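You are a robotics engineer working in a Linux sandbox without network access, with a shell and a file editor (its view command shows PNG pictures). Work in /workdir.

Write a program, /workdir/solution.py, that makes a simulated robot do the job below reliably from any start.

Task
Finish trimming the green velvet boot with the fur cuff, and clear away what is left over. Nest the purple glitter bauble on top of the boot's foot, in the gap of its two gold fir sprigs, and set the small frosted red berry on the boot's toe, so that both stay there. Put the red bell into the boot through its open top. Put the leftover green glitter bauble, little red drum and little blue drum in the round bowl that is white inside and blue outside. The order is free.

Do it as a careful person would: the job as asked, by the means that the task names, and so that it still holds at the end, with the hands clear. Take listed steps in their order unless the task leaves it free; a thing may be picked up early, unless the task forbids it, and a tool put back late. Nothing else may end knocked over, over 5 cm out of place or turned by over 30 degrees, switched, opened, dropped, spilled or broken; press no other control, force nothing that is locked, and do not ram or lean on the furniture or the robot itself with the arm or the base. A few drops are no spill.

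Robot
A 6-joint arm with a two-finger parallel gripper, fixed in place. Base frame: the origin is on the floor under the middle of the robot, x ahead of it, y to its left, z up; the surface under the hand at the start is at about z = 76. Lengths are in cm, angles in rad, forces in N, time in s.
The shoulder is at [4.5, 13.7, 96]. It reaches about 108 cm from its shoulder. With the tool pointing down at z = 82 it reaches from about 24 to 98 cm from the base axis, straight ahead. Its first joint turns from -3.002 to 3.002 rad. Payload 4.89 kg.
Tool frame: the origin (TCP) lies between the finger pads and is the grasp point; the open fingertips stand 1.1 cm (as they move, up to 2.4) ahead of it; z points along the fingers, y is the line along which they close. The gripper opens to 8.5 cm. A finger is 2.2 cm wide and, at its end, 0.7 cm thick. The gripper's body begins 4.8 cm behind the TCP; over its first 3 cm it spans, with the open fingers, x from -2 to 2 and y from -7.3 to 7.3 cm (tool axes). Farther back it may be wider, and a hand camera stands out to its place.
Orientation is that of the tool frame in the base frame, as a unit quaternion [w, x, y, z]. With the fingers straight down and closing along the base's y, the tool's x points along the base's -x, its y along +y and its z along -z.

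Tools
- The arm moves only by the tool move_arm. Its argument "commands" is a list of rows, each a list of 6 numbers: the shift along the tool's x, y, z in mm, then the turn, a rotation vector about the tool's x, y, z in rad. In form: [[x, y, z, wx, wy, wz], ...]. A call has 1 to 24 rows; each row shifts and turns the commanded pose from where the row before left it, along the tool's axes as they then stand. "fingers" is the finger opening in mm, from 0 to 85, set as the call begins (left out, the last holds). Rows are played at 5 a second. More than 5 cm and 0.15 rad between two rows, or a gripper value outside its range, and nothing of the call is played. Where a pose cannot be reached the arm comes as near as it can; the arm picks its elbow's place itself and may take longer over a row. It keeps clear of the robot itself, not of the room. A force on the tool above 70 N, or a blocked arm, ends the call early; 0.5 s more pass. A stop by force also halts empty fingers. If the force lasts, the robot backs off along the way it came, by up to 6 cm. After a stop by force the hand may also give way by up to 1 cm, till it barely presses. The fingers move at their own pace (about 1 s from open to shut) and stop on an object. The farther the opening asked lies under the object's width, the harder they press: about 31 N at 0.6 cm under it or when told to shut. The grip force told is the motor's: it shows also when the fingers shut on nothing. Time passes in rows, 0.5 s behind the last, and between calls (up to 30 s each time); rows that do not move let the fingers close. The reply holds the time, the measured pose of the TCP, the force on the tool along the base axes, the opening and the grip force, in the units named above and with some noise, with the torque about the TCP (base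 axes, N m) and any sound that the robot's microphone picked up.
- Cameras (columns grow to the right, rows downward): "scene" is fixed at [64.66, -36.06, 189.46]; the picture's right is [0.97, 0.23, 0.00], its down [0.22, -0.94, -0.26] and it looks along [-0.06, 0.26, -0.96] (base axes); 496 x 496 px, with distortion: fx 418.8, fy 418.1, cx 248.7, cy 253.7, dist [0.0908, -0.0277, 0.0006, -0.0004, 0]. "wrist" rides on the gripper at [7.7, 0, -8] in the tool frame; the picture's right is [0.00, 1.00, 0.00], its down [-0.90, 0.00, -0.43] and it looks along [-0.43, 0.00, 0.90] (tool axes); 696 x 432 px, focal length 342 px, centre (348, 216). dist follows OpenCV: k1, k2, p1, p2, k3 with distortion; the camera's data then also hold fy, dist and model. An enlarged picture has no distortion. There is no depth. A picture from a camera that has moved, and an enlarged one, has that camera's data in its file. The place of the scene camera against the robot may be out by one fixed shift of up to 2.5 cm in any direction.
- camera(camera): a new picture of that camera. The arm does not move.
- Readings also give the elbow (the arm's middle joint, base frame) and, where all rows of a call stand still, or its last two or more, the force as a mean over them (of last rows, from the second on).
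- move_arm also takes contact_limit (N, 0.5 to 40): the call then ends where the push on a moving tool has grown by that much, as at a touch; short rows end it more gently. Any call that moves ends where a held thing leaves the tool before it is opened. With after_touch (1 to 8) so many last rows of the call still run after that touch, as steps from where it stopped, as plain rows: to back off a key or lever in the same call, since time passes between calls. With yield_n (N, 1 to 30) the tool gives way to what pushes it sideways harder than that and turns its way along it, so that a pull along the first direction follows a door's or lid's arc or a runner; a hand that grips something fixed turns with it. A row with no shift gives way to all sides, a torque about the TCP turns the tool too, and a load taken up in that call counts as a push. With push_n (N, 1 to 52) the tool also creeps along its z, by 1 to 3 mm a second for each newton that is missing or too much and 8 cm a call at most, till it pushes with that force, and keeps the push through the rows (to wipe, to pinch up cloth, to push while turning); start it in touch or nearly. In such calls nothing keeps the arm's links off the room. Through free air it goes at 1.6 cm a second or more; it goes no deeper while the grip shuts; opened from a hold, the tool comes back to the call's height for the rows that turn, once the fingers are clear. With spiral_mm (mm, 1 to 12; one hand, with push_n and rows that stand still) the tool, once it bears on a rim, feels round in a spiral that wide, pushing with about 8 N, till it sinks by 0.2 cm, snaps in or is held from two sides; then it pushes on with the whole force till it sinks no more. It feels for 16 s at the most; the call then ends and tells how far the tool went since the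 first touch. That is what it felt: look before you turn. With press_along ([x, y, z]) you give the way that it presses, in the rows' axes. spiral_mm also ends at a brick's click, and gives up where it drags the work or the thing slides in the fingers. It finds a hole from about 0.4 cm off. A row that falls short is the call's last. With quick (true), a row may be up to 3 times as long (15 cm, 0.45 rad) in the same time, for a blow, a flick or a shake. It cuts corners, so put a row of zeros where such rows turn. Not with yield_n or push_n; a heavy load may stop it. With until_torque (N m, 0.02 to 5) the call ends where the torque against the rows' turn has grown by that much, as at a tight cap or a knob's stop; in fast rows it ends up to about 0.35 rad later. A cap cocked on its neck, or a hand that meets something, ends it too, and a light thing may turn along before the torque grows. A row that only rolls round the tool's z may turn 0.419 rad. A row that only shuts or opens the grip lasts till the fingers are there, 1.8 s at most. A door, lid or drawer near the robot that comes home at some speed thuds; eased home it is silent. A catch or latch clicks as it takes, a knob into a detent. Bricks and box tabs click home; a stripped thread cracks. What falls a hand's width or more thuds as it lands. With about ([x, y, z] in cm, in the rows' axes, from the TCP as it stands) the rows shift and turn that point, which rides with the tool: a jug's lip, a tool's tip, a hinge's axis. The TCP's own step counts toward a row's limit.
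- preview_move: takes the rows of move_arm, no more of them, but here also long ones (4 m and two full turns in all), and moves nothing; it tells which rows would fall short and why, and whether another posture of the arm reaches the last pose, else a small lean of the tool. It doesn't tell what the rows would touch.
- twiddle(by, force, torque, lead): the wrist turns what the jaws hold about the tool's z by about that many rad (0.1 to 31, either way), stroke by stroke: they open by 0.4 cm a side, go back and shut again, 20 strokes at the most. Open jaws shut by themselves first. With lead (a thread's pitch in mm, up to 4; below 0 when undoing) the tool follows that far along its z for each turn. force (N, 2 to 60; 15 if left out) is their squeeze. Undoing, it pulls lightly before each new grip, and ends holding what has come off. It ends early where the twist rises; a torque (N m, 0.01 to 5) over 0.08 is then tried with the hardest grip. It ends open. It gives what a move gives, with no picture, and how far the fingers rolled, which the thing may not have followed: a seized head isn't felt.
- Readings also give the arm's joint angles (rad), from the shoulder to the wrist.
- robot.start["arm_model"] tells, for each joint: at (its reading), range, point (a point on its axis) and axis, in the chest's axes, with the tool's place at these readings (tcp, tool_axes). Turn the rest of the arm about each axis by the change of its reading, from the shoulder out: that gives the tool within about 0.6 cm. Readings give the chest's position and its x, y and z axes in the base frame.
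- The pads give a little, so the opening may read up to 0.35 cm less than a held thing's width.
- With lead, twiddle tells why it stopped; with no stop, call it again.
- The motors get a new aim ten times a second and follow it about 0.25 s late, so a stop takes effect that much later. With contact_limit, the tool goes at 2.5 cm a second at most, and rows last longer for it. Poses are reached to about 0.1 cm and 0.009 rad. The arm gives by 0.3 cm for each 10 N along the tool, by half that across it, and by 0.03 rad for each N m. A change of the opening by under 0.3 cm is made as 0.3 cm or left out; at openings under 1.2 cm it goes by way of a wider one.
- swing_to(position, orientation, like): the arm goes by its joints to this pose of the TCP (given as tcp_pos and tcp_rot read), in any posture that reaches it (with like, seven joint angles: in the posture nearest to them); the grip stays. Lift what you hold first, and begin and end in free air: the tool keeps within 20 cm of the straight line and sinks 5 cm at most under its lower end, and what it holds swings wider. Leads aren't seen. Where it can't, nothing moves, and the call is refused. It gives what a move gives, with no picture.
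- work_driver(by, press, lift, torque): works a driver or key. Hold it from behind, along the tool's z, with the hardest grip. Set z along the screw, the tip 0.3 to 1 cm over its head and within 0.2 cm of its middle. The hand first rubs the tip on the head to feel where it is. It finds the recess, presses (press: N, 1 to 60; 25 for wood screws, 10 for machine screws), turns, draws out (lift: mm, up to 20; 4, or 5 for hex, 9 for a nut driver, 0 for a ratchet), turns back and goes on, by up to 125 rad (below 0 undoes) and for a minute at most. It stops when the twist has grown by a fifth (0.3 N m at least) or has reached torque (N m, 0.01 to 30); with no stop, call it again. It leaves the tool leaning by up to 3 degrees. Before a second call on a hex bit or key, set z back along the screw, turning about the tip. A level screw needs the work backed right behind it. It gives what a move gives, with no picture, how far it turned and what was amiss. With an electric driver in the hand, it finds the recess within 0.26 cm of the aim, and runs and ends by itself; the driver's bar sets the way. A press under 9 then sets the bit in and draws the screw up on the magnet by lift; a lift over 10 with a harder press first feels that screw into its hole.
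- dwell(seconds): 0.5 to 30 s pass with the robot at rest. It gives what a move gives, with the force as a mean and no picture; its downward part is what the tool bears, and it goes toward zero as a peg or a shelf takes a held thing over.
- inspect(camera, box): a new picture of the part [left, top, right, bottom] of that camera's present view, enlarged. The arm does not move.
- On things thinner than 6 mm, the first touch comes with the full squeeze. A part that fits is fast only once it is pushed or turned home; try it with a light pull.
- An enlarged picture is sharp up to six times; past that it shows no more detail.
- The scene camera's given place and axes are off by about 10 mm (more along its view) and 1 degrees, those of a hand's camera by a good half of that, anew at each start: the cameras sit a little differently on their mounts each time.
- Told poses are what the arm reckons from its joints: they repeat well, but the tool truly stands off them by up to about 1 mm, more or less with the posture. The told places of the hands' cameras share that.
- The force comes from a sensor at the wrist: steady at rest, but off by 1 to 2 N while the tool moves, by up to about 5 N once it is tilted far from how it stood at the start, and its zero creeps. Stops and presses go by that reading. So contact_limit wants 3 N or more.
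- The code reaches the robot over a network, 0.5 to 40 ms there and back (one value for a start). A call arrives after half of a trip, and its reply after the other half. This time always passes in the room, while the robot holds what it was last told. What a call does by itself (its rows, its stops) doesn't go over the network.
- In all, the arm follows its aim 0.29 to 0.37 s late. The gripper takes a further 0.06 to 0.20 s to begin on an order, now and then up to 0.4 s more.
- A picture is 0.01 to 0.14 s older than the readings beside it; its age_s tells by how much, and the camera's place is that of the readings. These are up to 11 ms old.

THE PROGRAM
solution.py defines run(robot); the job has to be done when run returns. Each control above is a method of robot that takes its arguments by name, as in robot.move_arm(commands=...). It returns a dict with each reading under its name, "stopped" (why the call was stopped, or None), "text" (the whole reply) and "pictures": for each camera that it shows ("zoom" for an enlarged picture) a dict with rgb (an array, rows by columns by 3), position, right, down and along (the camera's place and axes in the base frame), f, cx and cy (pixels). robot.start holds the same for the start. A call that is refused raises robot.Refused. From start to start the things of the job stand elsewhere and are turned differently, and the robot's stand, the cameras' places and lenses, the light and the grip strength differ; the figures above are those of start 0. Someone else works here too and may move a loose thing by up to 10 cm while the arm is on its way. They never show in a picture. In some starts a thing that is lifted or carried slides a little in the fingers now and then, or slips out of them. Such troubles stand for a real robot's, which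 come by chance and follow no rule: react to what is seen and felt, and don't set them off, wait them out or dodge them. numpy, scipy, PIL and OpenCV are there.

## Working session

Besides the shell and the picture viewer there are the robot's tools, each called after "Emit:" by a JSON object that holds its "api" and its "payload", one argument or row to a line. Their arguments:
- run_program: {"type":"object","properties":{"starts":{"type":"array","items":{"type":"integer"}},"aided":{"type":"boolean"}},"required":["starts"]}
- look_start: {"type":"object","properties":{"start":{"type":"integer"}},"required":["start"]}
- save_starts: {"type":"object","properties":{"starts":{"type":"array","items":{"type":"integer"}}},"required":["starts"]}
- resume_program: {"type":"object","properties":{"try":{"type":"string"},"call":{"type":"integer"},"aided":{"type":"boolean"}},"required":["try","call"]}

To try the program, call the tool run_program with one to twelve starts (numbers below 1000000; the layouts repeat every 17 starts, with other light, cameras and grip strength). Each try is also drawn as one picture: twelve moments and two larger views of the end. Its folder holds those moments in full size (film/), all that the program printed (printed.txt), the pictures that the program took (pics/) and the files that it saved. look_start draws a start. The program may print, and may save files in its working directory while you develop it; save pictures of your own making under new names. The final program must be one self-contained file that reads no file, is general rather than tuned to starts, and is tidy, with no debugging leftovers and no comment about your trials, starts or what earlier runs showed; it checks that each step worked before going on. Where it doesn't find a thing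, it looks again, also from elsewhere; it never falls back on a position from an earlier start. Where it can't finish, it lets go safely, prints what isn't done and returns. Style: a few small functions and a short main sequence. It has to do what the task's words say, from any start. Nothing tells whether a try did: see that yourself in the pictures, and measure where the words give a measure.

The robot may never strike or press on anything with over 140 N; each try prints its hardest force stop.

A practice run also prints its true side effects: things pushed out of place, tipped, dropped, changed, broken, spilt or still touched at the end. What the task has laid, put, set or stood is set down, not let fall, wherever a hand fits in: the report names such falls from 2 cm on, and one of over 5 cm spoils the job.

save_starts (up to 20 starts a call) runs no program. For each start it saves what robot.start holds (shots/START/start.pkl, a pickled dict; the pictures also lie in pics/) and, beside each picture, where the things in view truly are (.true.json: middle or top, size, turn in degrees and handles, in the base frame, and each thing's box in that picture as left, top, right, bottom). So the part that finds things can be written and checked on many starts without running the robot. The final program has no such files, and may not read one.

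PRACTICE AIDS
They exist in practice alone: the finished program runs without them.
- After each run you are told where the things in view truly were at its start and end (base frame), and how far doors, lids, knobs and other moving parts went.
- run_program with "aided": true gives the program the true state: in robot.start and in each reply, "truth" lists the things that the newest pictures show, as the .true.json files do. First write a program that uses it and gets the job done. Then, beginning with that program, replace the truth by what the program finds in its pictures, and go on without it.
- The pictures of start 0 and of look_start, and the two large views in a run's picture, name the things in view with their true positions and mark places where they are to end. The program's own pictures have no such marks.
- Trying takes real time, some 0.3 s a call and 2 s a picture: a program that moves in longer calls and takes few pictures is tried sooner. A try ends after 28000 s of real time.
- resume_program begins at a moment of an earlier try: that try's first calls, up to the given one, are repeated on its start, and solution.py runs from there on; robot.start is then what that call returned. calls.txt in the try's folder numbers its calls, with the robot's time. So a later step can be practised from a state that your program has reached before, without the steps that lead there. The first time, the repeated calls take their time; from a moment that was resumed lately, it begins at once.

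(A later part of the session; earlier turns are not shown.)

Emit:
{"api": "run_program", "payload": {
  "starts": [500003,511117,622229,733331,844447,955559,66661,77773,88883,99991,123457,246809]
}}

```text
start 500003: the program ran to its end; ended at 281 s after 227 calls; force stops 0; side effects: none; picture: runs/022_start500003/film.png
truly, at the start (base frame, cm): glitter bauble middle [34.9, -12.2, 77.5], turned -165.0 degrees; gap between the sprigs top [94.5, 12.3, 82.0], turned 179.0 degrees; frosted craft berry middle [57.3, -34.4, 76.8], turned 27.0 degrees; boot toe top [91.6, 13.0, 82.0], turned 179.0 degrees; bell ornament middle [62.7, -25.5, 77.7], turned 2.0 degrees; velvet boot ornament middle [98.6, 12.5, 82.6], turned 179.0 degrees; drum ornament middle [82.1, 8.4, 77.3], turned 76.0 degrees; cereal bowl middle [41.3, -23.7, 78.7], turned 175.0 degrees; drum ornament middle [68.8, -4.1, 77.3], turned -141.0 degrees; glitter bauble middle [30.2, 16.7, 77.5], turned -146.0 degrees; gold fir sprig middle [94.0, 16.9, 83.4], turned 179.0 degrees; velvet offcut middle [76.1, 31.8, 76.1], its own corners [[74.6, 21.7, 76.1], [85.7, 31.6, 76.1], [77.7, 41.4, 76.1], [66.5, 31.6, 76.2]], 100% lying open; gold fir sprig middle [95.7, 8.9, 83.6], turned 179.0 degrees
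truly, at the end (base frame, cm): glitter bauble middle [94.6, 12.1, 83.5], turned -31.0 degrees; gap between the sprigs top [94.6, 12.3, 82.0], turned 179.0 degrees; frosted craft berry middle [91.0, 13.1, 82.8], turned 171.0 degrees; boot toe top [91.6, 13.0, 82.0], turned 179.0 degrees; bell ornament middle [104.4, 10.7, 77.3], turned 96.0 degrees; velvet boot ornament middle [98.7, 12.5, 82.6], turned 179.0 degrees; drum ornament middle [42.0, -25.4, 78.1], turned 64.0 degrees; cereal bowl middle [41.2, -23.9, 78.7], turned 175.0 degrees; drum ornament middle [39.4, -23.8, 78.1], turned -127.0 degrees; glitter bauble middle [42.3, -22.2, 78.5], turned 54.0 degrees; gold fir sprig middle [95.8, 8.9, 83.6], turned 179.0 degrees; gold fir sprig middle [94.0, 16.9, 83.4], turned 179.0 degrees; fill light switch middle [108.3, -8.1, 78.8], turned to 12.0 degrees (shut -12.0, open 12.0); drums drawer middle [102.7, 36.1, 86.8], slid to 0.0 (shut 0.0, open 11.5); baubles drawer middle [102.7, 36.1, 79.2], slid to 0.0 (shut 0.0, open 11.5); velvet offcut middle [76.1, 31.8, 76.1], its own corners [[74.6, 21.7, 76.1], [85.7, 31.6, 76.1], [77.7, 41.4, 76.1], [66.5, 31.6, 76.2]], 100% lying open
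truly, parts that move: glue gun switch turns from -12 (shut) to 12 (open) degrees: 12 at the start, 12 to 12 on the way, 12 at the end; glue gun trigger turns from 0 (shut) to 20 (open) degrees: -0 at the start, -0 to -0 on the way, -0 at the end; glue gun stand turns from 55 (shut) to 0 (open) degrees: -0 at the start, -0 to -0 on the way, -0 at the end; drums drawer slides from 0 (shut) to 115 (open) mm: 0 at the start, 0 to 0 on the way, 0 at the end; baubles drawer slides from 0 (shut) to 115 (open) mm: 0 at the start, 0 to 0 on the way, 0 at the end; fill light switch turns from -12 (shut) to 12 (open) degrees: 12 at the start, 12 to 12 on the way, 12 at the end
Done: the boot is trimmed and the leftovers are in the bowl.

start 511117: the program ran to its end; ended at 277 s after 227 calls; force stops 0; side effects: none; picture: runs/022_start511117/film.png
truly, at the start (base frame, cm): glitter bauble middle [33.9, -20.3, 77.5], turned 69.0 degrees; gap between the sprigs top [68.0, -49.3, 82.0], turned 147.0 degrees; frosted craft berry middle [56.4, -47.0, 76.8], turned -137.0 degrees; boot toe top [65.9, -47.2, 82.0], turned 147.0 degrees; bell ornament middle [59.1, -79.5, 77.7], turned 105.0 degrees; velvet boot ornament middle [71.6, -51.4, 82.6], turned 147.0 degrees; drum ornament middle [38.4, -45.7, 77.3], turned -25.0 degrees; cereal bowl middle [15.1, -42.4, 78.7], turned -76.0 degrees; drum ornament middle [43.3, -41.6, 77.3], turned -53.0 degrees; glitter bauble middle [38.9, -16.1, 77.5], turned 125.0 degrees
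truly, at the end (base frame, cm): glitter bauble middle [67.4, -49.5, 83.5], turned -54.0 degrees; gap between the sprigs top [68.0, -49.3, 82.0], turned 147.0 degrees; frosted craft berry middle [65.0, -46.8, 82.8], turned 170.0 degrees; boot toe top [65.9, -47.2, 82.0], turned 147.0 degrees; bell ornament middle [74.6, -55.8, 78.2], turned 65.0 degrees; velvet boot ornament middle [71.6, -51.4, 82.6], turned 147.0 degrees; drum ornament middle [14.1, -44.2, 78.1], turned 19.0 degrees; cereal bowl middle [14.7, -42.5, 78.7], turned -76.0 degrees; drum ornament middle [13.4, -41.2, 78.1], turned -172.0 degrees; glitter bauble middle [16.5, -42.3, 78.4], turned 5.0 degrees; gold fir sprig middle [67.2, -52.8, 83.6], turned 147.0 degrees; gold fir sprig middle [70.0, -45.2, 83.4], turned 147.0 degrees; velvet offcut middle [79.8, -34.8, 76.1], its own corners [[71.7, -40.9, 76.1], [86.5, -41.8, 76.1], [87.7, -29.1, 76.1], [72.9, -28.2, 76.2]], 100% lying open; drums drawer middle [101.7, -50.6, 86.8], slid to 0.0 (shut 0.0, open 11.5); wooden star middle [43.2, -72.0, 76.5], turned 157.0 degrees; fill light switch middle [74.4, -85.8, 78.8], turned to 12.0 degrees (shut -12.0, open 12.0)
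truly, parts that move: glue gun switch turns from -12 (shut) to 12 (open) degrees: 12 at the start, 12 to 12 on the way, 12 at the end; glue gun trigger turns from 0 (shut) to 20 (open) degrees: -0 at the start, -0 to -0 on the way, -0 at the end; drums drawer slides from 0 (shut) to 115 (open) mm: 0 at the start, 0 to 0 on the way, 0 at the end; fill light switch turns from -12 (shut) to 12 (open) degrees: 12 at the start, 12 to 12 on the way, 12 at the end; glue gun stand turns from 55 (shut) to 0 (open) degrees: -0 at the start, -0 to -0 on the way, -0 at the end; baubles drawer slides from 0 (shut) to 115 (open) mm: 0 at the start, 0 to 0 on the way, 0 at the end; berries drawer slides from 0 (shut) to 115 (open) mm: 0 at the start, 0 to 0 on the way, 0 at the end
Done: the boot is trimmed and the leftovers are in the bowl.

start 622229: the program ran to its end; ended at 295 s after 245 calls; force stops 0; side effects: none; picture: runs/022_start622229/film.png
truly, at the start (base frame, cm): glitter bauble middle [33.9, -20.3, 77.5], turned 69.0 degrees; gap between the sprigs top [68.0, -49.3, 82.0], turned 147.0 degrees; frosted craft berry middle [56.4, -47.0, 76.8], turned -137.0 degrees; boot toe top [65.9, -47.2, 82.0], turned 147.0 degrees; bell ornament middle [59.1, -79.5, 77.7], turned 105.0 degrees; velvet boot ornament middle [71.6, -51.4, 82.6], turned 147.0 degrees; drum ornament middle [38.4, -45.7, 77.3], turned -25.0 degrees; cereal bowl middle [15.1, -42.4, 78.7], turned -76.0 degrees; drum ornament middle [43.3, -41.6, 77.3], turned -53.0 degrees; glitter bauble middle [38.9, -16.1, 77.5], turned 125.0 degrees; gold fir sprig middle [70.0, -45.2, 83.4], turned 147.0 degrees
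truly, at the end (base frame, cm): glitter bauble middle [67.5, -49.4, 83.5], turned -54.0 degrees; gap between the sprigs top [68.0, -49.3, 82.0], turned 147.0 degrees; frosted craft berry middle [65.1, -46.8, 82.8], turned 169.0 degrees; boot toe top [65.9, -47.2, 82.0], turned 147.0 degrees; bell ornament middle [72.9, -54.0, 78.1], turned 30.0 degrees; velvet boot ornament middle [71.6, -51.4, 82.6], turned 147.0 degrees; drum ornament middle [14.5, -44.1, 78.1], turned 17.0 degrees; cereal bowl middle [15.1, -42.4, 78.7], turned -74.0 degrees; drum ornament middle [13.8, -41.2, 78.1], turned -169.0 degrees; glitter bauble middle [17.0, -41.9, 78.4], turned 9.0 degrees; gold fir sprig middle [67.2, -52.8, 83.6], turned 147.0 degrees; gold fir sprig middle [70.0, -45.2, 83.4], turned 147.0 degrees; velvet offcut middle [79.8, -34.8, 76.1], its own corners [[71.7, -40.9, 76.1], [86.5, -41.8, 76.1], [87.7, -29.1, 76.1], [72.9, -28.2, 76.2]], 100% lying open; wooden star middle [43.2, -72.0, 76.5], turned 157.0 degrees; drums drawer middle [101.7, -50.6, 86.8], slid to 0.0 (shut 0.0, open 11.5); fill light switch middle [74.4, -85.8, 78.8], turned to 12.0 degrees (shut -12.0, open 12.0)
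truly, parts that move: glue gun switch turns from -12 (shut) to 12 (open) degrees: 12 at the start, 12 to 12 on the way, 12 at the end; glue gun trigger turns from 0 (shut) to 20 (open) degrees: -0 at the start, -0 to -0 on the way, -0 at the end; drums drawer slides from 0 (shut) to 115 (open) mm: 0 at the start, 0 to 0 on the way, 0 at the end; baubles drawer slides from 0 (shut) to 115 (open) mm: 0 at the start, 0 to 0 on the way, 0 at the end; fill light switch turns from -12 (shut) to 12 (open) degrees: 12 at the start, 12 to 12 on the way, 12 at the end; glue gun stand turns from 55 (shut) to 0 (open) degrees: -0 at the start, -0 to -0 on the way, -0 at the end
red drum: what lies there has the wrong shape
Done: the boot is trimmed and the leftovers are in the bowl.

start 733331: the program ran to its end; ended at 302 s after 230 calls; force stops 0; side effects: none; picture: runs/022_start733331/film.png
truly, at the start (base frame, cm): glitter bauble middle [47.6, -6.6, 77.5], turned 146.0 degrees; gap between the sprigs top [96.9, 10.3, 82.0], turned -123.0 degrees; frosted craft berry middle [57.2, -24.5, 76.8], turned -31.0 degrees; boot toe top [94.8, 8.2, 82.0], turned -123.0 degrees; bell ornament middle [63.1, -27.6, 77.7], turned -90.0 degrees; velvet boot ornament middle [98.9, 13.8, 82.6], turned -123.0 degrees; drum ornament middle [66.5, 8.6, 77.3], turned 52.0 degrees; cereal bowl middle [39.1, -32.0, 78.7], turned -14.0 degrees; drum ornament middle [58.2, -6.5, 77.3], turned -23.0 degrees; glitter bauble middle [45.7, 26.1, 77.5], turned 137.0 degrees; wrapped sweet middle [57.1, 55.1, 77.2], turned -99.0 degrees; wrapped sweet middle [60.7, 55.1, 77.2], turned -90.0 degrees; wrapped sweet middle [64.3, 55.1, 77.2], turned -88.0 degrees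; wrapped sweet middle [57.1, 62.9, 77.2], turned -84.0 degrees
truly, at the end (base frame, cm): glitter bauble middle [97.1, 9.9, 83.5], turned 48.0 degrees; gap between the sprigs top [96.8, 10.3, 82.0], turned -124.0 degrees; frosted craft berry middle [93.9, 7.9, 82.8], turned 156.0 degrees; boot toe top [94.7, 8.2, 82.0], turned -124.0 degrees; bell ornament middle [100.9, 19.2, 77.3], turned -41.0 degrees; velvet boot ornament middle [98.9, 13.9, 82.6], turned -124.0 degrees; drum ornament middle [39.4, -33.9, 78.1], turned -126.0 degrees; cereal bowl middle [38.8, -32.2, 78.7], turned -13.0 degrees; drum ornament middle [37.1, -31.9, 78.1], turned -133.0 degrees; glitter bauble middle [39.9, -30.6, 78.5], turned 54.0 degrees; gold fir sprig middle [92.7, 12.3, 83.4], turned -124.0 degrees; gold fir sprig middle [100.3, 9.5, 83.6], turned -124.0 degrees; drums drawer middle [102.7, 36.1, 86.8], slid to 0.0 (shut 0.0, open 11.5); baubles drawer middle [102.7, 36.1, 79.2], slid to 0.0 (shut 0.0, open 11.5); fill light switch middle [108.3, -8.1, 78.8], turned to 12.0 degrees (shut -12.0, open 12.0); velvet offcut middle [76.1, 31.8, 76.1], its own corners [[74.6, 21.7, 76.1], [85.7, 31.6, 76.1], [77.7, 41.4, 76.1], [66.5, 31.6, 76.2]], 100% lying open
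truly, parts that move: glue gun trigger turns from 0 (shut) to 20 (open) degrees: -0 at the start, -0 to -0 on the way, -0 at the end; glue gun switch turns from -12 (shut) to 12 (open) degrees: 12 at the start, 12 to 12 on the way, 12 at the end; glue gun stand turns from 55 (shut) to 0 (open) degrees: -0 at the start, -0 to -0 on the way, -0 at the end; fill light switch turns from -12 (shut) to 12 (open) degrees: 12 at the start, 12 to 12 on the way, 12 at the end; drums drawer slides from 0 (shut) to 115 (open) mm: 0 at the start, 0 to 0 on the way, 0 at the end; baubles drawer slides from 0 (shut) to 115 (open) mm: 0 at the start, 0 to 0 on the way, 0 at the end; berries drawer slides from 0 (shut) to 115 (open) mm: 0 at the start, 0 to 0 on the way, 0 at the end
Done: the boot is trimmed and the leftovers are in the bowl.

start 844447: the program ran to its end; ended at 288 s after 231 calls; force stops 0; side effects: none; picture: runs/022_start844447/film.png
truly, at the start (base frame, cm): glitter bauble middle [44.3, -8.2, 77.5], turned -154.0 degrees; gap between the sprigs top [86.3, -4.1, 82.0], turned -160.0 degrees; frosted craft berry middle [67.4, -11.3, 76.8], turned -2.0 degrees; boot toe top [83.4, -4.5, 82.0], turned -160.0 degrees; bell ornament middle [95.0, -27.8, 77.7], turned 96.0 degrees; velvet boot ornament middle [90.1, -2.5, 82.6], turned -160.0 degrees; drum ornament middle [52.9, 2.3, 77.3], turned -11.0 degrees; cereal bowl middle [41.5, -36.9, 78.7], turned -43.0 degrees; drum ornament middle [71.2, 16.0, 77.3], turned -49.0 degrees; glitter bauble middle [50.7, 26.8, 77.5], turned -33.0 degrees
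truly, at the end (base frame, cm): glitter bauble middle [86.1, -4.6, 83.5], turned 1.0 degrees; gap between the sprigs top [86.3, -4.0, 82.0], turned -161.0 degrees; frosted craft berry middle [82.6, -4.9, 82.8], turned -139.0 degrees; boot toe top [83.3, -4.4, 82.0], turned -161.0 degrees; bell ornament middle [93.7, 1.1, 77.3], turned -78.0 degrees; velvet boot ornament middle [90.1, -2.4, 82.6], turned -161.0 degrees; drum ornament middle [41.6, -38.9, 78.1], turned 52.0 degrees; cereal bowl middle [41.1, -37.3, 78.7], turned -43.0 degrees; drum ornament middle [39.3, -36.9, 78.1], turned -135.0 degrees; glitter bauble middle [42.4, -35.8, 78.5], turned 48.0 degrees; gold fir sprig middle [88.6, -6.8, 83.6], turned -161.0 degrees; gold fir sprig middle [84.2, 0.1, 83.4], turned -161.0 degrees; wooden star middle [76.5, -15.4, 76.5], turned -158.0 degrees; fill light switch middle [108.3, -3.1, 78.8], turned to 12.0 degrees (shut -12.0, open 12.0); wooden star middle [72.2, -19.4, 76.5], turned -170.0 degrees; glue gun stand middle [76.9, -29.3, 76.7], turned to -0.0 degrees (shut 55.0, open 0.0)
truly, parts that move: glue gun trigger turns from 0 (shut) to 20 (open) degrees: -0 at the start, -0 to -0 on the way, -0 at the end; glue gun stand turns from 55 (shut) to 0 (open) degrees: -0 at the start, -0 to -0 on the way, -0 at the end; glue gun switch turns from -12 (shut) to 12 (open) degrees: 12 at the start, 12 to 12 on the way, 12 at the end; fill light switch turns from -12 (shut) to 12 (open) degrees: 12 at the start, 12 to 12 on the way, 12 at the end; glue gun feed collar slides from 0 (shut) to 4 (open) mm: -0 at the start, -0 to -0 on the way, -0 at the end; drums drawer slides from 0 (shut) to 115 (open) mm: 0 at the start, 0 to 0 on the way, 0 at the end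; baubles drawer slides from 0 (shut) to 115 (open) mm: 0 at the start, 0 to 0 on the way, 0 at the end
Done: the boot is trimmed and the leftovers are in the bowl.

start 955559: the program ran to its end; ended at 286 s after 228 calls; force stops 0; side effects: none; picture: runs/022_start955559/film.png
truly, at the start (base frame, cm): glitter bauble middle [44.3, -8.1, 77.5], turned -154.0 degrees; gap between the sprigs top [86.3, -4.0, 82.0], turned -160.0 degrees; frosted craft berry middle [67.4, -11.3, 76.8], turned -2.0 degrees; boot toe top [83.4, -4.5, 82.0], turned -160.0 degrees; bell ornament middle [95.0, -27.8, 77.7], turned 96.0 degrees; velvet boot ornament middle [90.1, -2.5, 82.6], turned -160.0 degrees; drum ornament middle [52.9, 2.3, 77.3], turned -11.0 degrees; cereal bowl middle [41.5, -36.9, 78.7], turned -43.0 degrees; drum ornament middle [71.2, 16.0, 77.3], turned -49.0 degrees; glitter bauble middle [50.7, 26.8, 77.5], turned -33.0 degrees; hot glue stick middle [69.7, -30.7, 83.4], turned 11.0 degrees
truly, at the end (base frame, cm): glitter bauble middle [86.3, -4.6, 83.5], turned -9.0 degrees; gap between the sprigs top [86.3, -4.0, 82.0], turned -160.0 degrees; frosted craft berry middle [82.7, -4.9, 82.8], turned -137.0 degrees; boot toe top [83.4, -4.5, 82.0], turned -160.0 degrees; bell ornament middle [93.8, 1.1, 77.3], turned -78.0 degrees; velvet boot ornament middle [90.1, -2.5, 82.6], turned -160.0 degrees; drum ornament middle [41.7, -38.8, 78.1], turned 50.0 degrees; cereal bowl middle [41.2, -37.1, 78.7], turned -43.0 degrees; drum ornament middle [39.5, -36.6, 78.1], turned -140.0 degrees; glitter bauble middle [42.7, -35.8, 78.4], turned 42.0 degrees; gold fir sprig middle [88.7, -6.8, 83.6], turned -160.0 degrees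; gold fir sprig middle [84.2, 0.0, 83.4], turned -160.0 degrees; wooden star middle [76.5, -15.4, 76.5], turned -158.0 degrees; fill light switch middle [108.3, -3.1, 78.8], turned to 12.0 degrees (shut -12.0, open 12.0); wooden star middle [72.2, -19.4, 76.5], turned -170.0 degrees; glue gun feed collar middle [72.1, -30.2, 82.2], slid to -0.0 (shut 0.0, open 0.4)
truly, parts that move: glue gun switch turns from -12 (shut) to 12 (open) degrees: 12 at the start, 12 to 12 on the way, 12 at the end; glue gun trigger turns from 0 (shut) to 20 (open) degrees: -0 at the start, -0 to -0 on the way, -0 at the end; glue gun stand turns from 55 (shut) to 0 (open) degrees: -0 at the start, -0 to -0 on the way, -0 at the end; fill light switch turns from -12 (shut) to 12 (open) degrees: 12 at the start, 12 to 12 on the way, 12 at the end; glue gun feed collar slides from 0 (shut) to 4 (open) mm: -0 at the start, -0 to -0 on the way, -0 at the end; drums drawer slides from 0 (shut) to 115 (open) mm: 0 at the start, 0 to 0 on the way, 0 at the end; baubles drawer slides from 0 (shut) to 115 (open) mm: 0 at the start, 0 to 0 on the way, 0 at the end
Done: the boot is trimmed and the leftovers are in the bowl.

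start 66661: the program ran to its end; ended at 258 s after 226 calls; force stops 0; side effects: none; picture: runs/022_start66661/film.png
truly, at the start (base frame, cm): glitter bauble middle [31.1, 2.3, 77.5], turned -21.0 degrees; gap between the sprigs top [82.0, 2.6, 82.0], turned -153.0 degrees; frosted craft berry middle [57.6, 13.3, 76.8], turned -126.0 degrees; boot toe top [79.1, 1.8, 82.0], turned -153.0 degrees; bell ornament middle [67.8, -8.3, 77.7], turned -14.0 degrees; velvet boot ornament middle [85.6, 4.6, 82.6], turned -153.0 degrees; drum ornament middle [61.6, 8.1, 77.3], turned 156.0 degrees; cereal bowl middle [34.0, -26.4, 78.7], turned -63.0 degrees; drum ornament middle [54.5, 2.1, 77.3], turned 112.0 degrees; glitter bauble middle [45.2, -3.9, 77.5], turned 70.0 degrees; gold fir sprig middle [79.5, 6.4, 83.4], turned -153.0 degrees; gold fir sprig middle [84.7, 0.1, 83.6], turned -153.0 degrees; wooden star middle [76.5, -15.4, 76.5], turned -158.0 degrees; wooden star middle [72.2, -19.4, 76.5], turned -170.0 degrees; hot glue stick middle [69.7, -30.7, 83.4], turned 11.0 degrees
truly, at the end (base frame, cm): glitter bauble middle [82.1, 1.9, 83.6], turned -18.0 degrees; gap between the sprigs top [82.1, 2.3, 82.0], turned -152.0 degrees; frosted craft berry middle [78.5, 0.9, 82.8], turned -133.0 degrees; boot toe top [79.2, 1.5, 82.0], turned -152.0 degrees; bell ornament middle [87.3, 5.1, 77.6], turned 17.0 degrees; velvet boot ornament middle [85.7, 4.4, 82.6], turned -152.0 degrees; drum ornament middle [34.3, -28.2, 78.1], turned 52.0 degrees; cereal bowl middle [33.8, -26.6, 78.7], turned -62.0 degrees; drum ornament middle [32.1, -26.1, 78.1], turned 44.0 degrees; glitter bauble middle [35.4, -25.4, 78.4], turned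 41.0 degrees; gold fir sprig middle [84.8, -0.1, 83.6], turned -152.0 degrees; gold fir sprig middle [79.5, 6.1, 83.4], turned -152.0 degrees; wooden star middle [76.5, -15.4, 76.5], turned -158.0 degrees; fill light switch middle [108.3, -3.1, 78.8], turned to 12.0 degrees (shut -12.0, open 12.0); wooden star middle [72.2, -19.4, 76.5], turned -170.0 degrees; glue gun feed collar middle [72.1, -30.2, 82.2], slid to -0.0 (shut 0.0, open 0.4)
truly, parts that move: glue gun switch turns from -12 (shut) to 12 (open) degrees: 12 at the start, 12 to 12 on the way, 12 at the end; glue gun trigger turns from 0 (shut) to 20 (open) degrees: -0 at the start, -0 to -0 on the way, -0 at the end; fill light switch turns from -12 (shut) to 12 (open) degrees: 12 at the start, 12 to 12 on the way, 12 at the end; glue gun feed collar slides from 0 (shut) to 4 (open) mm: -0 at the start, -0 to -0 on the way, -0 at the end; drums drawer slides from 0 (shut) to 115 (open) mm: 0 at the start, 0 to 0 on the way, 0 at the end
Done: the boot is trimmed and the leftovers are in the bowl.

start 77773: the program ran to its end; ended at 287 s after 228 calls; force stops 0; side effects: none; picture: runs/022_start77773/film.png
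truly, at the start (base frame, cm): glitter bauble middle [32.5, 0.5, 77.5], turned -41.0 degrees; gap between the sprigs top [70.8, 12.0, 82.0], turned 85.0 degrees; frosted craft berry middle [68.4, -11.1, 76.8], turned -34.0 degrees; boot toe top [71.7, 14.9, 82.0], turned 85.0 degrees; bell ornament middle [100.9, -14.4, 77.7], turned 133.0 degrees; velvet boot ornament middle [70.7, 8.0, 82.6], turned 85.0 degrees; drum ornament middle [79.5, 16.9, 77.3], turned 154.0 degrees; cereal bowl middle [39.7, -25.6, 78.7], turned 168.0 degrees; drum ornament middle [52.9, 8.1, 77.3], turned -141.0 degrees; glitter bauble middle [49.4, -6.3, 77.5], turned -68.0 degrees; gold fir sprig middle [67.3, 11.1, 83.6], turned 85.0 degrees; gold fir sprig middle [75.4, 12.2, 83.4], turned 85.0 degrees; velvet offcut middle [76.1, 36.8, 76.1], its own corners [[74.6, 26.7, 76.1], [85.7, 36.6, 76.1], [77.7, 46.4, 76.1], [66.5, 36.6, 76.2]], 100% lying open; wrapped sweet middle [57.1, 60.1, 77.2], turned -99.0 degrees; wrapped sweet middle [60.7, 60.1, 77.2], turned -90.0 degrees
truly, at the end (base frame, cm): glitter bauble middle [70.2, 12.3, 83.6], turned -119.0 degrees; gap between the sprigs top [70.7, 12.1, 82.0], turned 85.0 degrees; frosted craft berry middle [71.6, 15.9, 82.8], turned 67.0 degrees; boot toe top [71.5, 14.9, 82.0], turned 85.0 degrees; bell ornament middle [72.0, 4.0, 78.1], turned 172.0 degrees; velvet boot ornament middle [70.6, 8.0, 82.6], turned 85.0 degrees; drum ornament middle [40.5, -27.2, 78.1], turned 58.0 degrees; cereal bowl middle [39.6, -25.6, 78.7], turned 168.0 degrees; drum ornament middle [37.9, -25.3, 78.1], turned -132.0 degrees; glitter bauble middle [41.0, -23.9, 78.5], turned 50.0 degrees; gold fir sprig middle [75.2, 12.3, 83.4],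 turned 85.0 degrees; gold fir sprig middle [67.2, 11.1, 83.6], turned 85.0 degrees; velvet offcut middle [76.1, 36.8, 76.1], its own corners [[74.6, 26.7, 76.1], [85.7, 36.6, 76.1], [77.7, 46.4, 76.1], [66.5, 36.6, 76.2]], 100% lying open; wooden star middle [76.5, -15.4, 76.5], turned -158.0 degrees; wooden star middle [72.2, -19.4, 76.5], turned -170.0 degrees; drums drawer middle [102.7, 41.1, 86.8], slid to 0.0 (shut 0.0, open 11.5)
truly, parts that move: glue gun switch turns from -12 (shut) to 12 (open) degrees: 12 at the start, 12 to 12 on the way, 12 at the end; glue gun trigger turns from 0 (shut) to 20 (open) degrees: -0 at the start, -0 to -0 on the way, -0 at the end; glue gun stand turns from 55 (shut) to 0 (open) degrees: -0 at the start, -0 to -0 on the way, -0 at the end; fill light switch turns from -12 (shut) to 12 (open) degrees: 12 at the start, 12 to 12 on the way, 12 at the end; drums drawer slides from 0 (shut) to 115 (open) mm: 0 at the start, 0 to 0 on the way, 0 at the end; baubles drawer slides from 0 (shut) to 115 (open) mm: 0 at the start, 0 to 0 on the way, 0 at the end
Done: the boot is trimmed and the leftovers are in the bowl.

start 88883: the program ran to its end; ended at 276 s after 229 calls; force stops 0; side effects: none; picture: runs/022_start88883/film.png
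truly, at the start (base frame, cm): glitter bauble middle [34.6, -35.6, 77.5], turned -35.0 degrees; gap between the sprigs top [56.6, -63.5, 82.0], turned -26.0 degrees; frosted craft berry middle [33.9, -51.4, 76.8], turned 69.0 degrees; boot toe top [59.0, -65.3, 82.0], turned -26.0 degrees; bell ornament middle [44.9, -85.8, 77.7], turned 100.0 degrees; velvet boot ornament middle [52.9, -61.8, 82.6], turned -26.0 degrees; drum ornament middle [48.6, -33.4, 77.3], turned -158.0 degrees; cereal bowl middle [17.7, -39.6, 78.7], turned -50.0 degrees; drum ornament middle [58.1, -48.8, 77.3], turned -147.0 degrees; glitter bauble middle [39.4, -19.9, 77.5], turned 40.0 degrees
truly, at the end (base frame, cm): glitter bauble middle [57.0, -63.3, 83.5], turned 132.0 degrees; gap between the sprigs top [56.6, -63.6, 82.0], turned -27.0 degrees; frosted craft berry middle [59.7, -65.8, 82.8], turned -5.0 degrees; boot toe top [58.9, -65.5, 82.0], turned -27.0 degrees; bell ornament middle [47.7, -61.4, 78.2], turned 53.0 degrees; velvet boot ornament middle [52.8, -61.9, 82.6], turned -27.0 degrees; drum ornament middle [17.2, -41.4, 78.1], turned -154.0 degrees; cereal bowl middle [17.5, -39.6, 78.7], turned -50.0 degrees; drum ornament middle [16.1, -38.5, 78.1], turned -166.0 degrees; glitter bauble middle [19.2, -39.0, 78.4], turned 22.0 degrees; gold fir sprig middle [55.0, -67.9, 83.4], turned -27.0 degrees; gold fir sprig middle [57.0, -60.0, 83.6], turned -27.0 degrees; wooden star middle [39.7, -75.6, 76.5], turned 157.0 degrees; wooden star middle [33.9, -75.4, 76.5], turned 145.0 degrees; fill light switch middle [70.9, -89.3, 78.8], turned to 12.0 degrees (shut -12.0, open 12.0); hot glue stick middle [24.1, -81.6, 83.4], turned -34.0 degrees
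truly, parts that move: fill light switch turns from -12 (shut) to 12 (open) degrees: 12 at the start, 12 to 12 on the way, 12 at the end; glue gun stand turns from 55 (shut) to 0 (open) degrees: -0 at the start, -0 to -0 on the way, -0 at the end; glue gun trigger turns from 0 (shut) to 20 (open) degrees: -0 at the start, -0 to -0 on the way, -0 at the end; glue gun feed collar slides from 0 (shut) to 4 (open) mm: -0 at the start, -0 to -0 on the way, -0 at the end; drums drawer slides from 0 (shut) to 115 (open) mm: 0 at the start, 0 to 0 on the way, 0 at the end; baubles drawer slides from 0 (shut) to 115 (open) mm: 0 at the start, 0 to 0 on the way, 0 at the end
Done: the boot is trimmed and the leftovers are in the bowl.

start 99991: the program ran to its end; ended at 322 s after 234 calls; force stops 0; side effects: none; picture: runs/022_start99991/film.png
truly, at the start (base frame, cm): glitter bauble middle [33.3, -30.1, 77.5], turned -28.0 degrees; gap between the sprigs top [75.7, -55.3, 82.0], turned 32.0 degrees; frosted craft berry middle [31.6, -65.0, 76.8], turned -144.0 degrees; boot toe top [78.5, -54.3, 82.0], turned 32.0 degrees; bell ornament middle [52.3, -74.3, 77.7], turned 155.0 degrees; velvet boot ornament middle [72.3, -57.6, 82.6], turned 32.0 degrees; drum ornament middle [68.6, -23.9, 77.3], turned 137.0 degrees; cereal bowl middle [5.8, -47.7, 78.7], turned -164.0 degrees; drum ornament middle [53.5, -38.0, 77.3], turned 52.0 degrees; glitter bauble middle [44.0, -13.2, 77.5], turned -123.0 degrees
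truly, at the end (base frame, cm): glitter bauble middle [75.5, -54.8, 83.5], turned -166.0 degrees; gap between the sprigs top [75.7, -55.3, 82.0], turned 32.0 degrees; frosted craft berry middle [79.2, -53.7, 82.8], turned 62.0 degrees; boot toe top [78.5, -54.3, 82.0], turned 32.0 degrees; bell ornament middle [67.3, -58.8, 77.3], turned -60.0 degrees; velvet boot ornament middle [72.3, -57.6, 82.6], turned 32.0 degrees; drum ornament middle [4.6, -49.3, 78.1], turned 5.0 degrees; cereal bowl middle [5.4, -47.7, 78.7], turned -165.0 degrees; drum ornament middle [4.6, -46.2, 78.1], turned -3.0 degrees; glitter bauble middle [7.5, -48.0, 78.5], turned -1.0 degrees; gold fir sprig middle [72.9, -53.1, 83.6], turned 32.0 degrees; gold fir sprig middle [78.6, -58.8, 83.4], turned 32.0 degrees; velvet offcut middle [83.4, -31.3, 76.1], its own corners [[75.2, -37.4, 76.1], [90.0, -38.3, 76.1], [91.3, -25.6, 76.1], [76.5, -24.7, 76.2]], 100% lying open; fill light switch middle [78.0, -82.3, 78.8], turned to 12.0 degrees (shut -12.0, open 12.0); wooden star middle [46.8, -68.5, 76.5], turned 157.0 degrees; wooden star middle [40.9, -68.3, 76.5], turned 145.0 degrees
truly, parts that move: glue gun trigger turns from 0 (shut) to 20 (open) degrees: -0 at the start, -0 to -0 on the way, -0 at the end; glue gun stand turns from 55 (shut) to 0 (open) degrees: -0 at the start, -0 to -0 on the way, -0 at the end; fill light switch turns from -12 (shut) to 12 (open) degrees: 12 at the start, 12 to 12 on the way, 12 at the end; baubles drawer slides from 0 (shut) to 115 (open) mm: 0 at the start, 0 to 0 on the way, 0 at the end; glue gun feed collar slides from 0 (shut) to 4 (open) mm: -0 at the start, -0 to -0 on the way, -0 at the end; glue gun switch turns from -12 (shut) to 12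 (open) degrees: 12 at the start, 12 to 12 on the way, 12 at the end; drums drawer slides from 0 (shut) to 115 (open) mm: 0 at the start, 0 to 0 on the way, 0 at the end
Done: the boot is trimmed and the leftovers are in the bowl.

start 123457: the program ran to its end; ended at 289 s after 229 calls; force stops 0; side effects: none; picture: runs/022_start123457/film.png
truly, at the start (base frame, cm): glitter bauble middle [44.6, 4.4, 77.5], turned -30.0 degrees; gap between the sprigs top [90.0, 9.3, 82.0], turned 75.0 degrees; frosted craft berry middle [74.5, -6.5, 76.8], turned -143.0 degrees; boot toe top [91.3, 12.0, 82.0], turned 75.0 degrees; bell ornament middle [100.1, -28.7, 77.7], turned -20.0 degrees; velvet boot ornament middle [89.1, 5.3, 82.6], turned 75.0 degrees; drum ornament middle [71.5, 8.3, 77.3], turned 74.0 degrees; cereal bowl middle [44.2, -43.8, 78.7], turned 1.0 degrees; drum ornament middle [55.8, 4.4, 77.3], turned -90.0 degrees; glitter bauble middle [44.4, -3.3, 77.5], turned 109.0 degrees
truly, at the end (base frame, cm): glitter bauble middle [89.5, 9.7, 83.5], turned -125.0 degrees; gap between the sprigs top [89.9, 9.3, 82.0], turned 75.0 degrees; frosted craft berry middle [91.5, 12.9, 82.8], turned 86.0 degrees; boot toe top [91.3, 12.0, 82.0], turned 75.0 degrees; bell ornament middle [89.6, -0.7, 77.3], turned 154.0 degrees; velvet boot ornament middle [89.0, 5.3, 82.6], turned 75.0 degrees; drum ornament middle [44.3, -45.6, 78.1], turned 46.0 degrees; cereal bowl middle [44.0, -43.9, 78.7], turned 1.0 degrees; drum ornament middle [42.3, -43.4, 78.1], turned -142.0 degrees; glitter bauble middle [45.4, -42.6, 78.4], turned 40.0 degrees; gold fir sprig middle [94.4, 8.7, 83.4], turned 75.0 degrees; gold fir sprig middle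 [86.3, 9.0, 83.6], turned 75.0 degrees; fill light switch middle [108.3, -8.1, 78.8], turned to 12.0 degrees (shut -12.0, open 12.0); drums drawer middle [102.7, 36.1, 86.8], slid to 0.0 (shut 0.0, open 11.5); baubles drawer middle [102.7, 36.1, 79.2], slid to 0.0 (shut 0.0, open 11.5); velvet offcut middle [76.1, 31.8, 76.1], its own corners [[74.6, 21.8, 76.1], [85.7, 31.6, 76.1], [77.6, 41.4, 76.1], [66.5, 31.6, 76.2]], 100% lying open
truly, parts that move: glue gun trigger turns from 0 (shut) to 20 (open) degrees: -0 at the start, -0 to -0 on the way, -0 at the end; glue gun stand turns from 55 (shut) to 0 (open) degrees: -0 at the start, -0 to -0 on the way, -0 at the end; glue gun switch turns from -12 (shut) to 12 (open) degrees: 12 at the start, 12 to 12 on the way, 12 at the end; fill light switch turns from -12 (shut) to 12 (open) degrees: 12 at the start, 12 to 12 on the way, 12 at the end; baubles drawer slides from 0 (shut) to 115 (open) mm: 0 at the start, 0 to 0 on the way, 0 at the end; drums drawer slides from 0 (shut) to 115 (open) mm: 0 at the start, 0 to 0 on the way, 0 at the end
Done: the boot is trimmed and the leftovers are in the bowl.

start 246809: the program ran to its end; ended at 283 s after 230 calls; force stops 0; side effects: none; picture: runs/022_start246809/film.png
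truly, at the start (base frame, cm): glitter bauble middle [44.6, 4.4, 77.5], turned -30.0 degrees; gap between the sprigs top [90.0, 9.3, 82.0], turned 74.0 degrees; frosted craft berry middle [74.5, -6.5, 76.8], turned -143.0 degrees; boot toe top [91.4, 11.9, 82.0], turned 74.0 degrees; bell ornament middle [100.1, -28.7, 77.7], turned -20.0 degrees; velvet boot ornament middle [89.1, 5.3, 82.6], turned 74.0 degrees; drum ornament middle [71.5, 8.3, 77.3], turned 74.0 degrees; cereal bowl middle [44.2, -43.8, 78.7], turned 1.0 degrees; drum ornament middle [55.8, 4.4, 77.3], turned -90.0 degrees; glitter bauble middle [44.4, -3.3, 77.5], turned 109.0 degrees; gold fir sprig middle [86.4, 9.0, 83.6], turned 74.0 degrees; wooden star middle [76.5, -20.4, 76.5], turned -158.0 degrees
truly, at the end (base frame, cm): glitter bauble middle [89.6, 9.7, 83.5], turned -136.0 degrees; gap between the sprigs top [90.0, 9.3, 82.0], turned 74.0 degrees; frosted craft berry middle [91.5, 12.8, 82.8], turned 85.0 degrees; boot toe top [91.4, 11.9, 82.0], turned 74.0 degrees; bell ornament middle [89.4, 0.1, 77.3], turned 165.0 degrees; velvet boot ornament middle [89.1, 5.3, 82.6], turned 74.0 degrees; drum ornament middle [44.5, -45.7, 78.1], turned 46.0 degrees; cereal bowl middle [44.0, -44.0, 78.7], turned 1.0 degrees; drum ornament middle [42.3, -43.7, 78.1], turned -137.0 degrees; glitter bauble middle [45.6, -42.6, 78.5], turned 45.0 degrees; gold fir sprig middle [94.5, 8.6, 83.4], turned 74.0 degrees; gold fir sprig middle [86.4, 9.0, 83.6], turned 74.0 degrees; fill light switch middle [108.3, -8.1, 78.8], turned to 12.0 degrees (shut -12.0, open 12.0); baubles drawer middle [102.7, 36.1, 79.2], slid to 0.0 (shut 0.0, open 11.5); velvet offcut middle [76.1, 31.8, 76.1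], its own corners [[74.6, 21.7, 76.1], [85.7, 31.6, 76.1], [77.7, 41.4, 76.1], [66.5, 31.6, 76.2]], 100% lying open; wooden star middle [76.5, -20.4, 76.5], turned -158.0 degrees
truly, parts that move: glue gun stand turns from 55 (shut) to 0 (open) degrees: -0 at the start, -0 to -0 on the way, -0 at the end; glue gun switch turns from -12 (shut) to 12 (open) degrees: 12 at the start, 12 to 12 on the way, 12 at the end; fill light switch turns from -12 (shut) to 12 (open) degrees: 12 at the start, 12 to 12 on the way, 12 at the end; baubles drawer slides from 0 (shut) to 115 (open) mm: 0 at the start, 0 to 0 on the way, 0 at the end; glue gun feed collar slides from 0 (shut) to 4 (open) mm: -0 at the start, -0 to -0 on the way, -0 at the end; glue gun trigger turns from 0 (shut) to 20 (open) degrees: -0 at the start, -0 to -0 on the way, -0 at the end; drums drawer slides from 0 (shut) to 115 (open) mm: 0 at the start, 0 to 0 on the way, 0 at the end
Done: the boot is trimmed and the leftovers are in the bowl.
```

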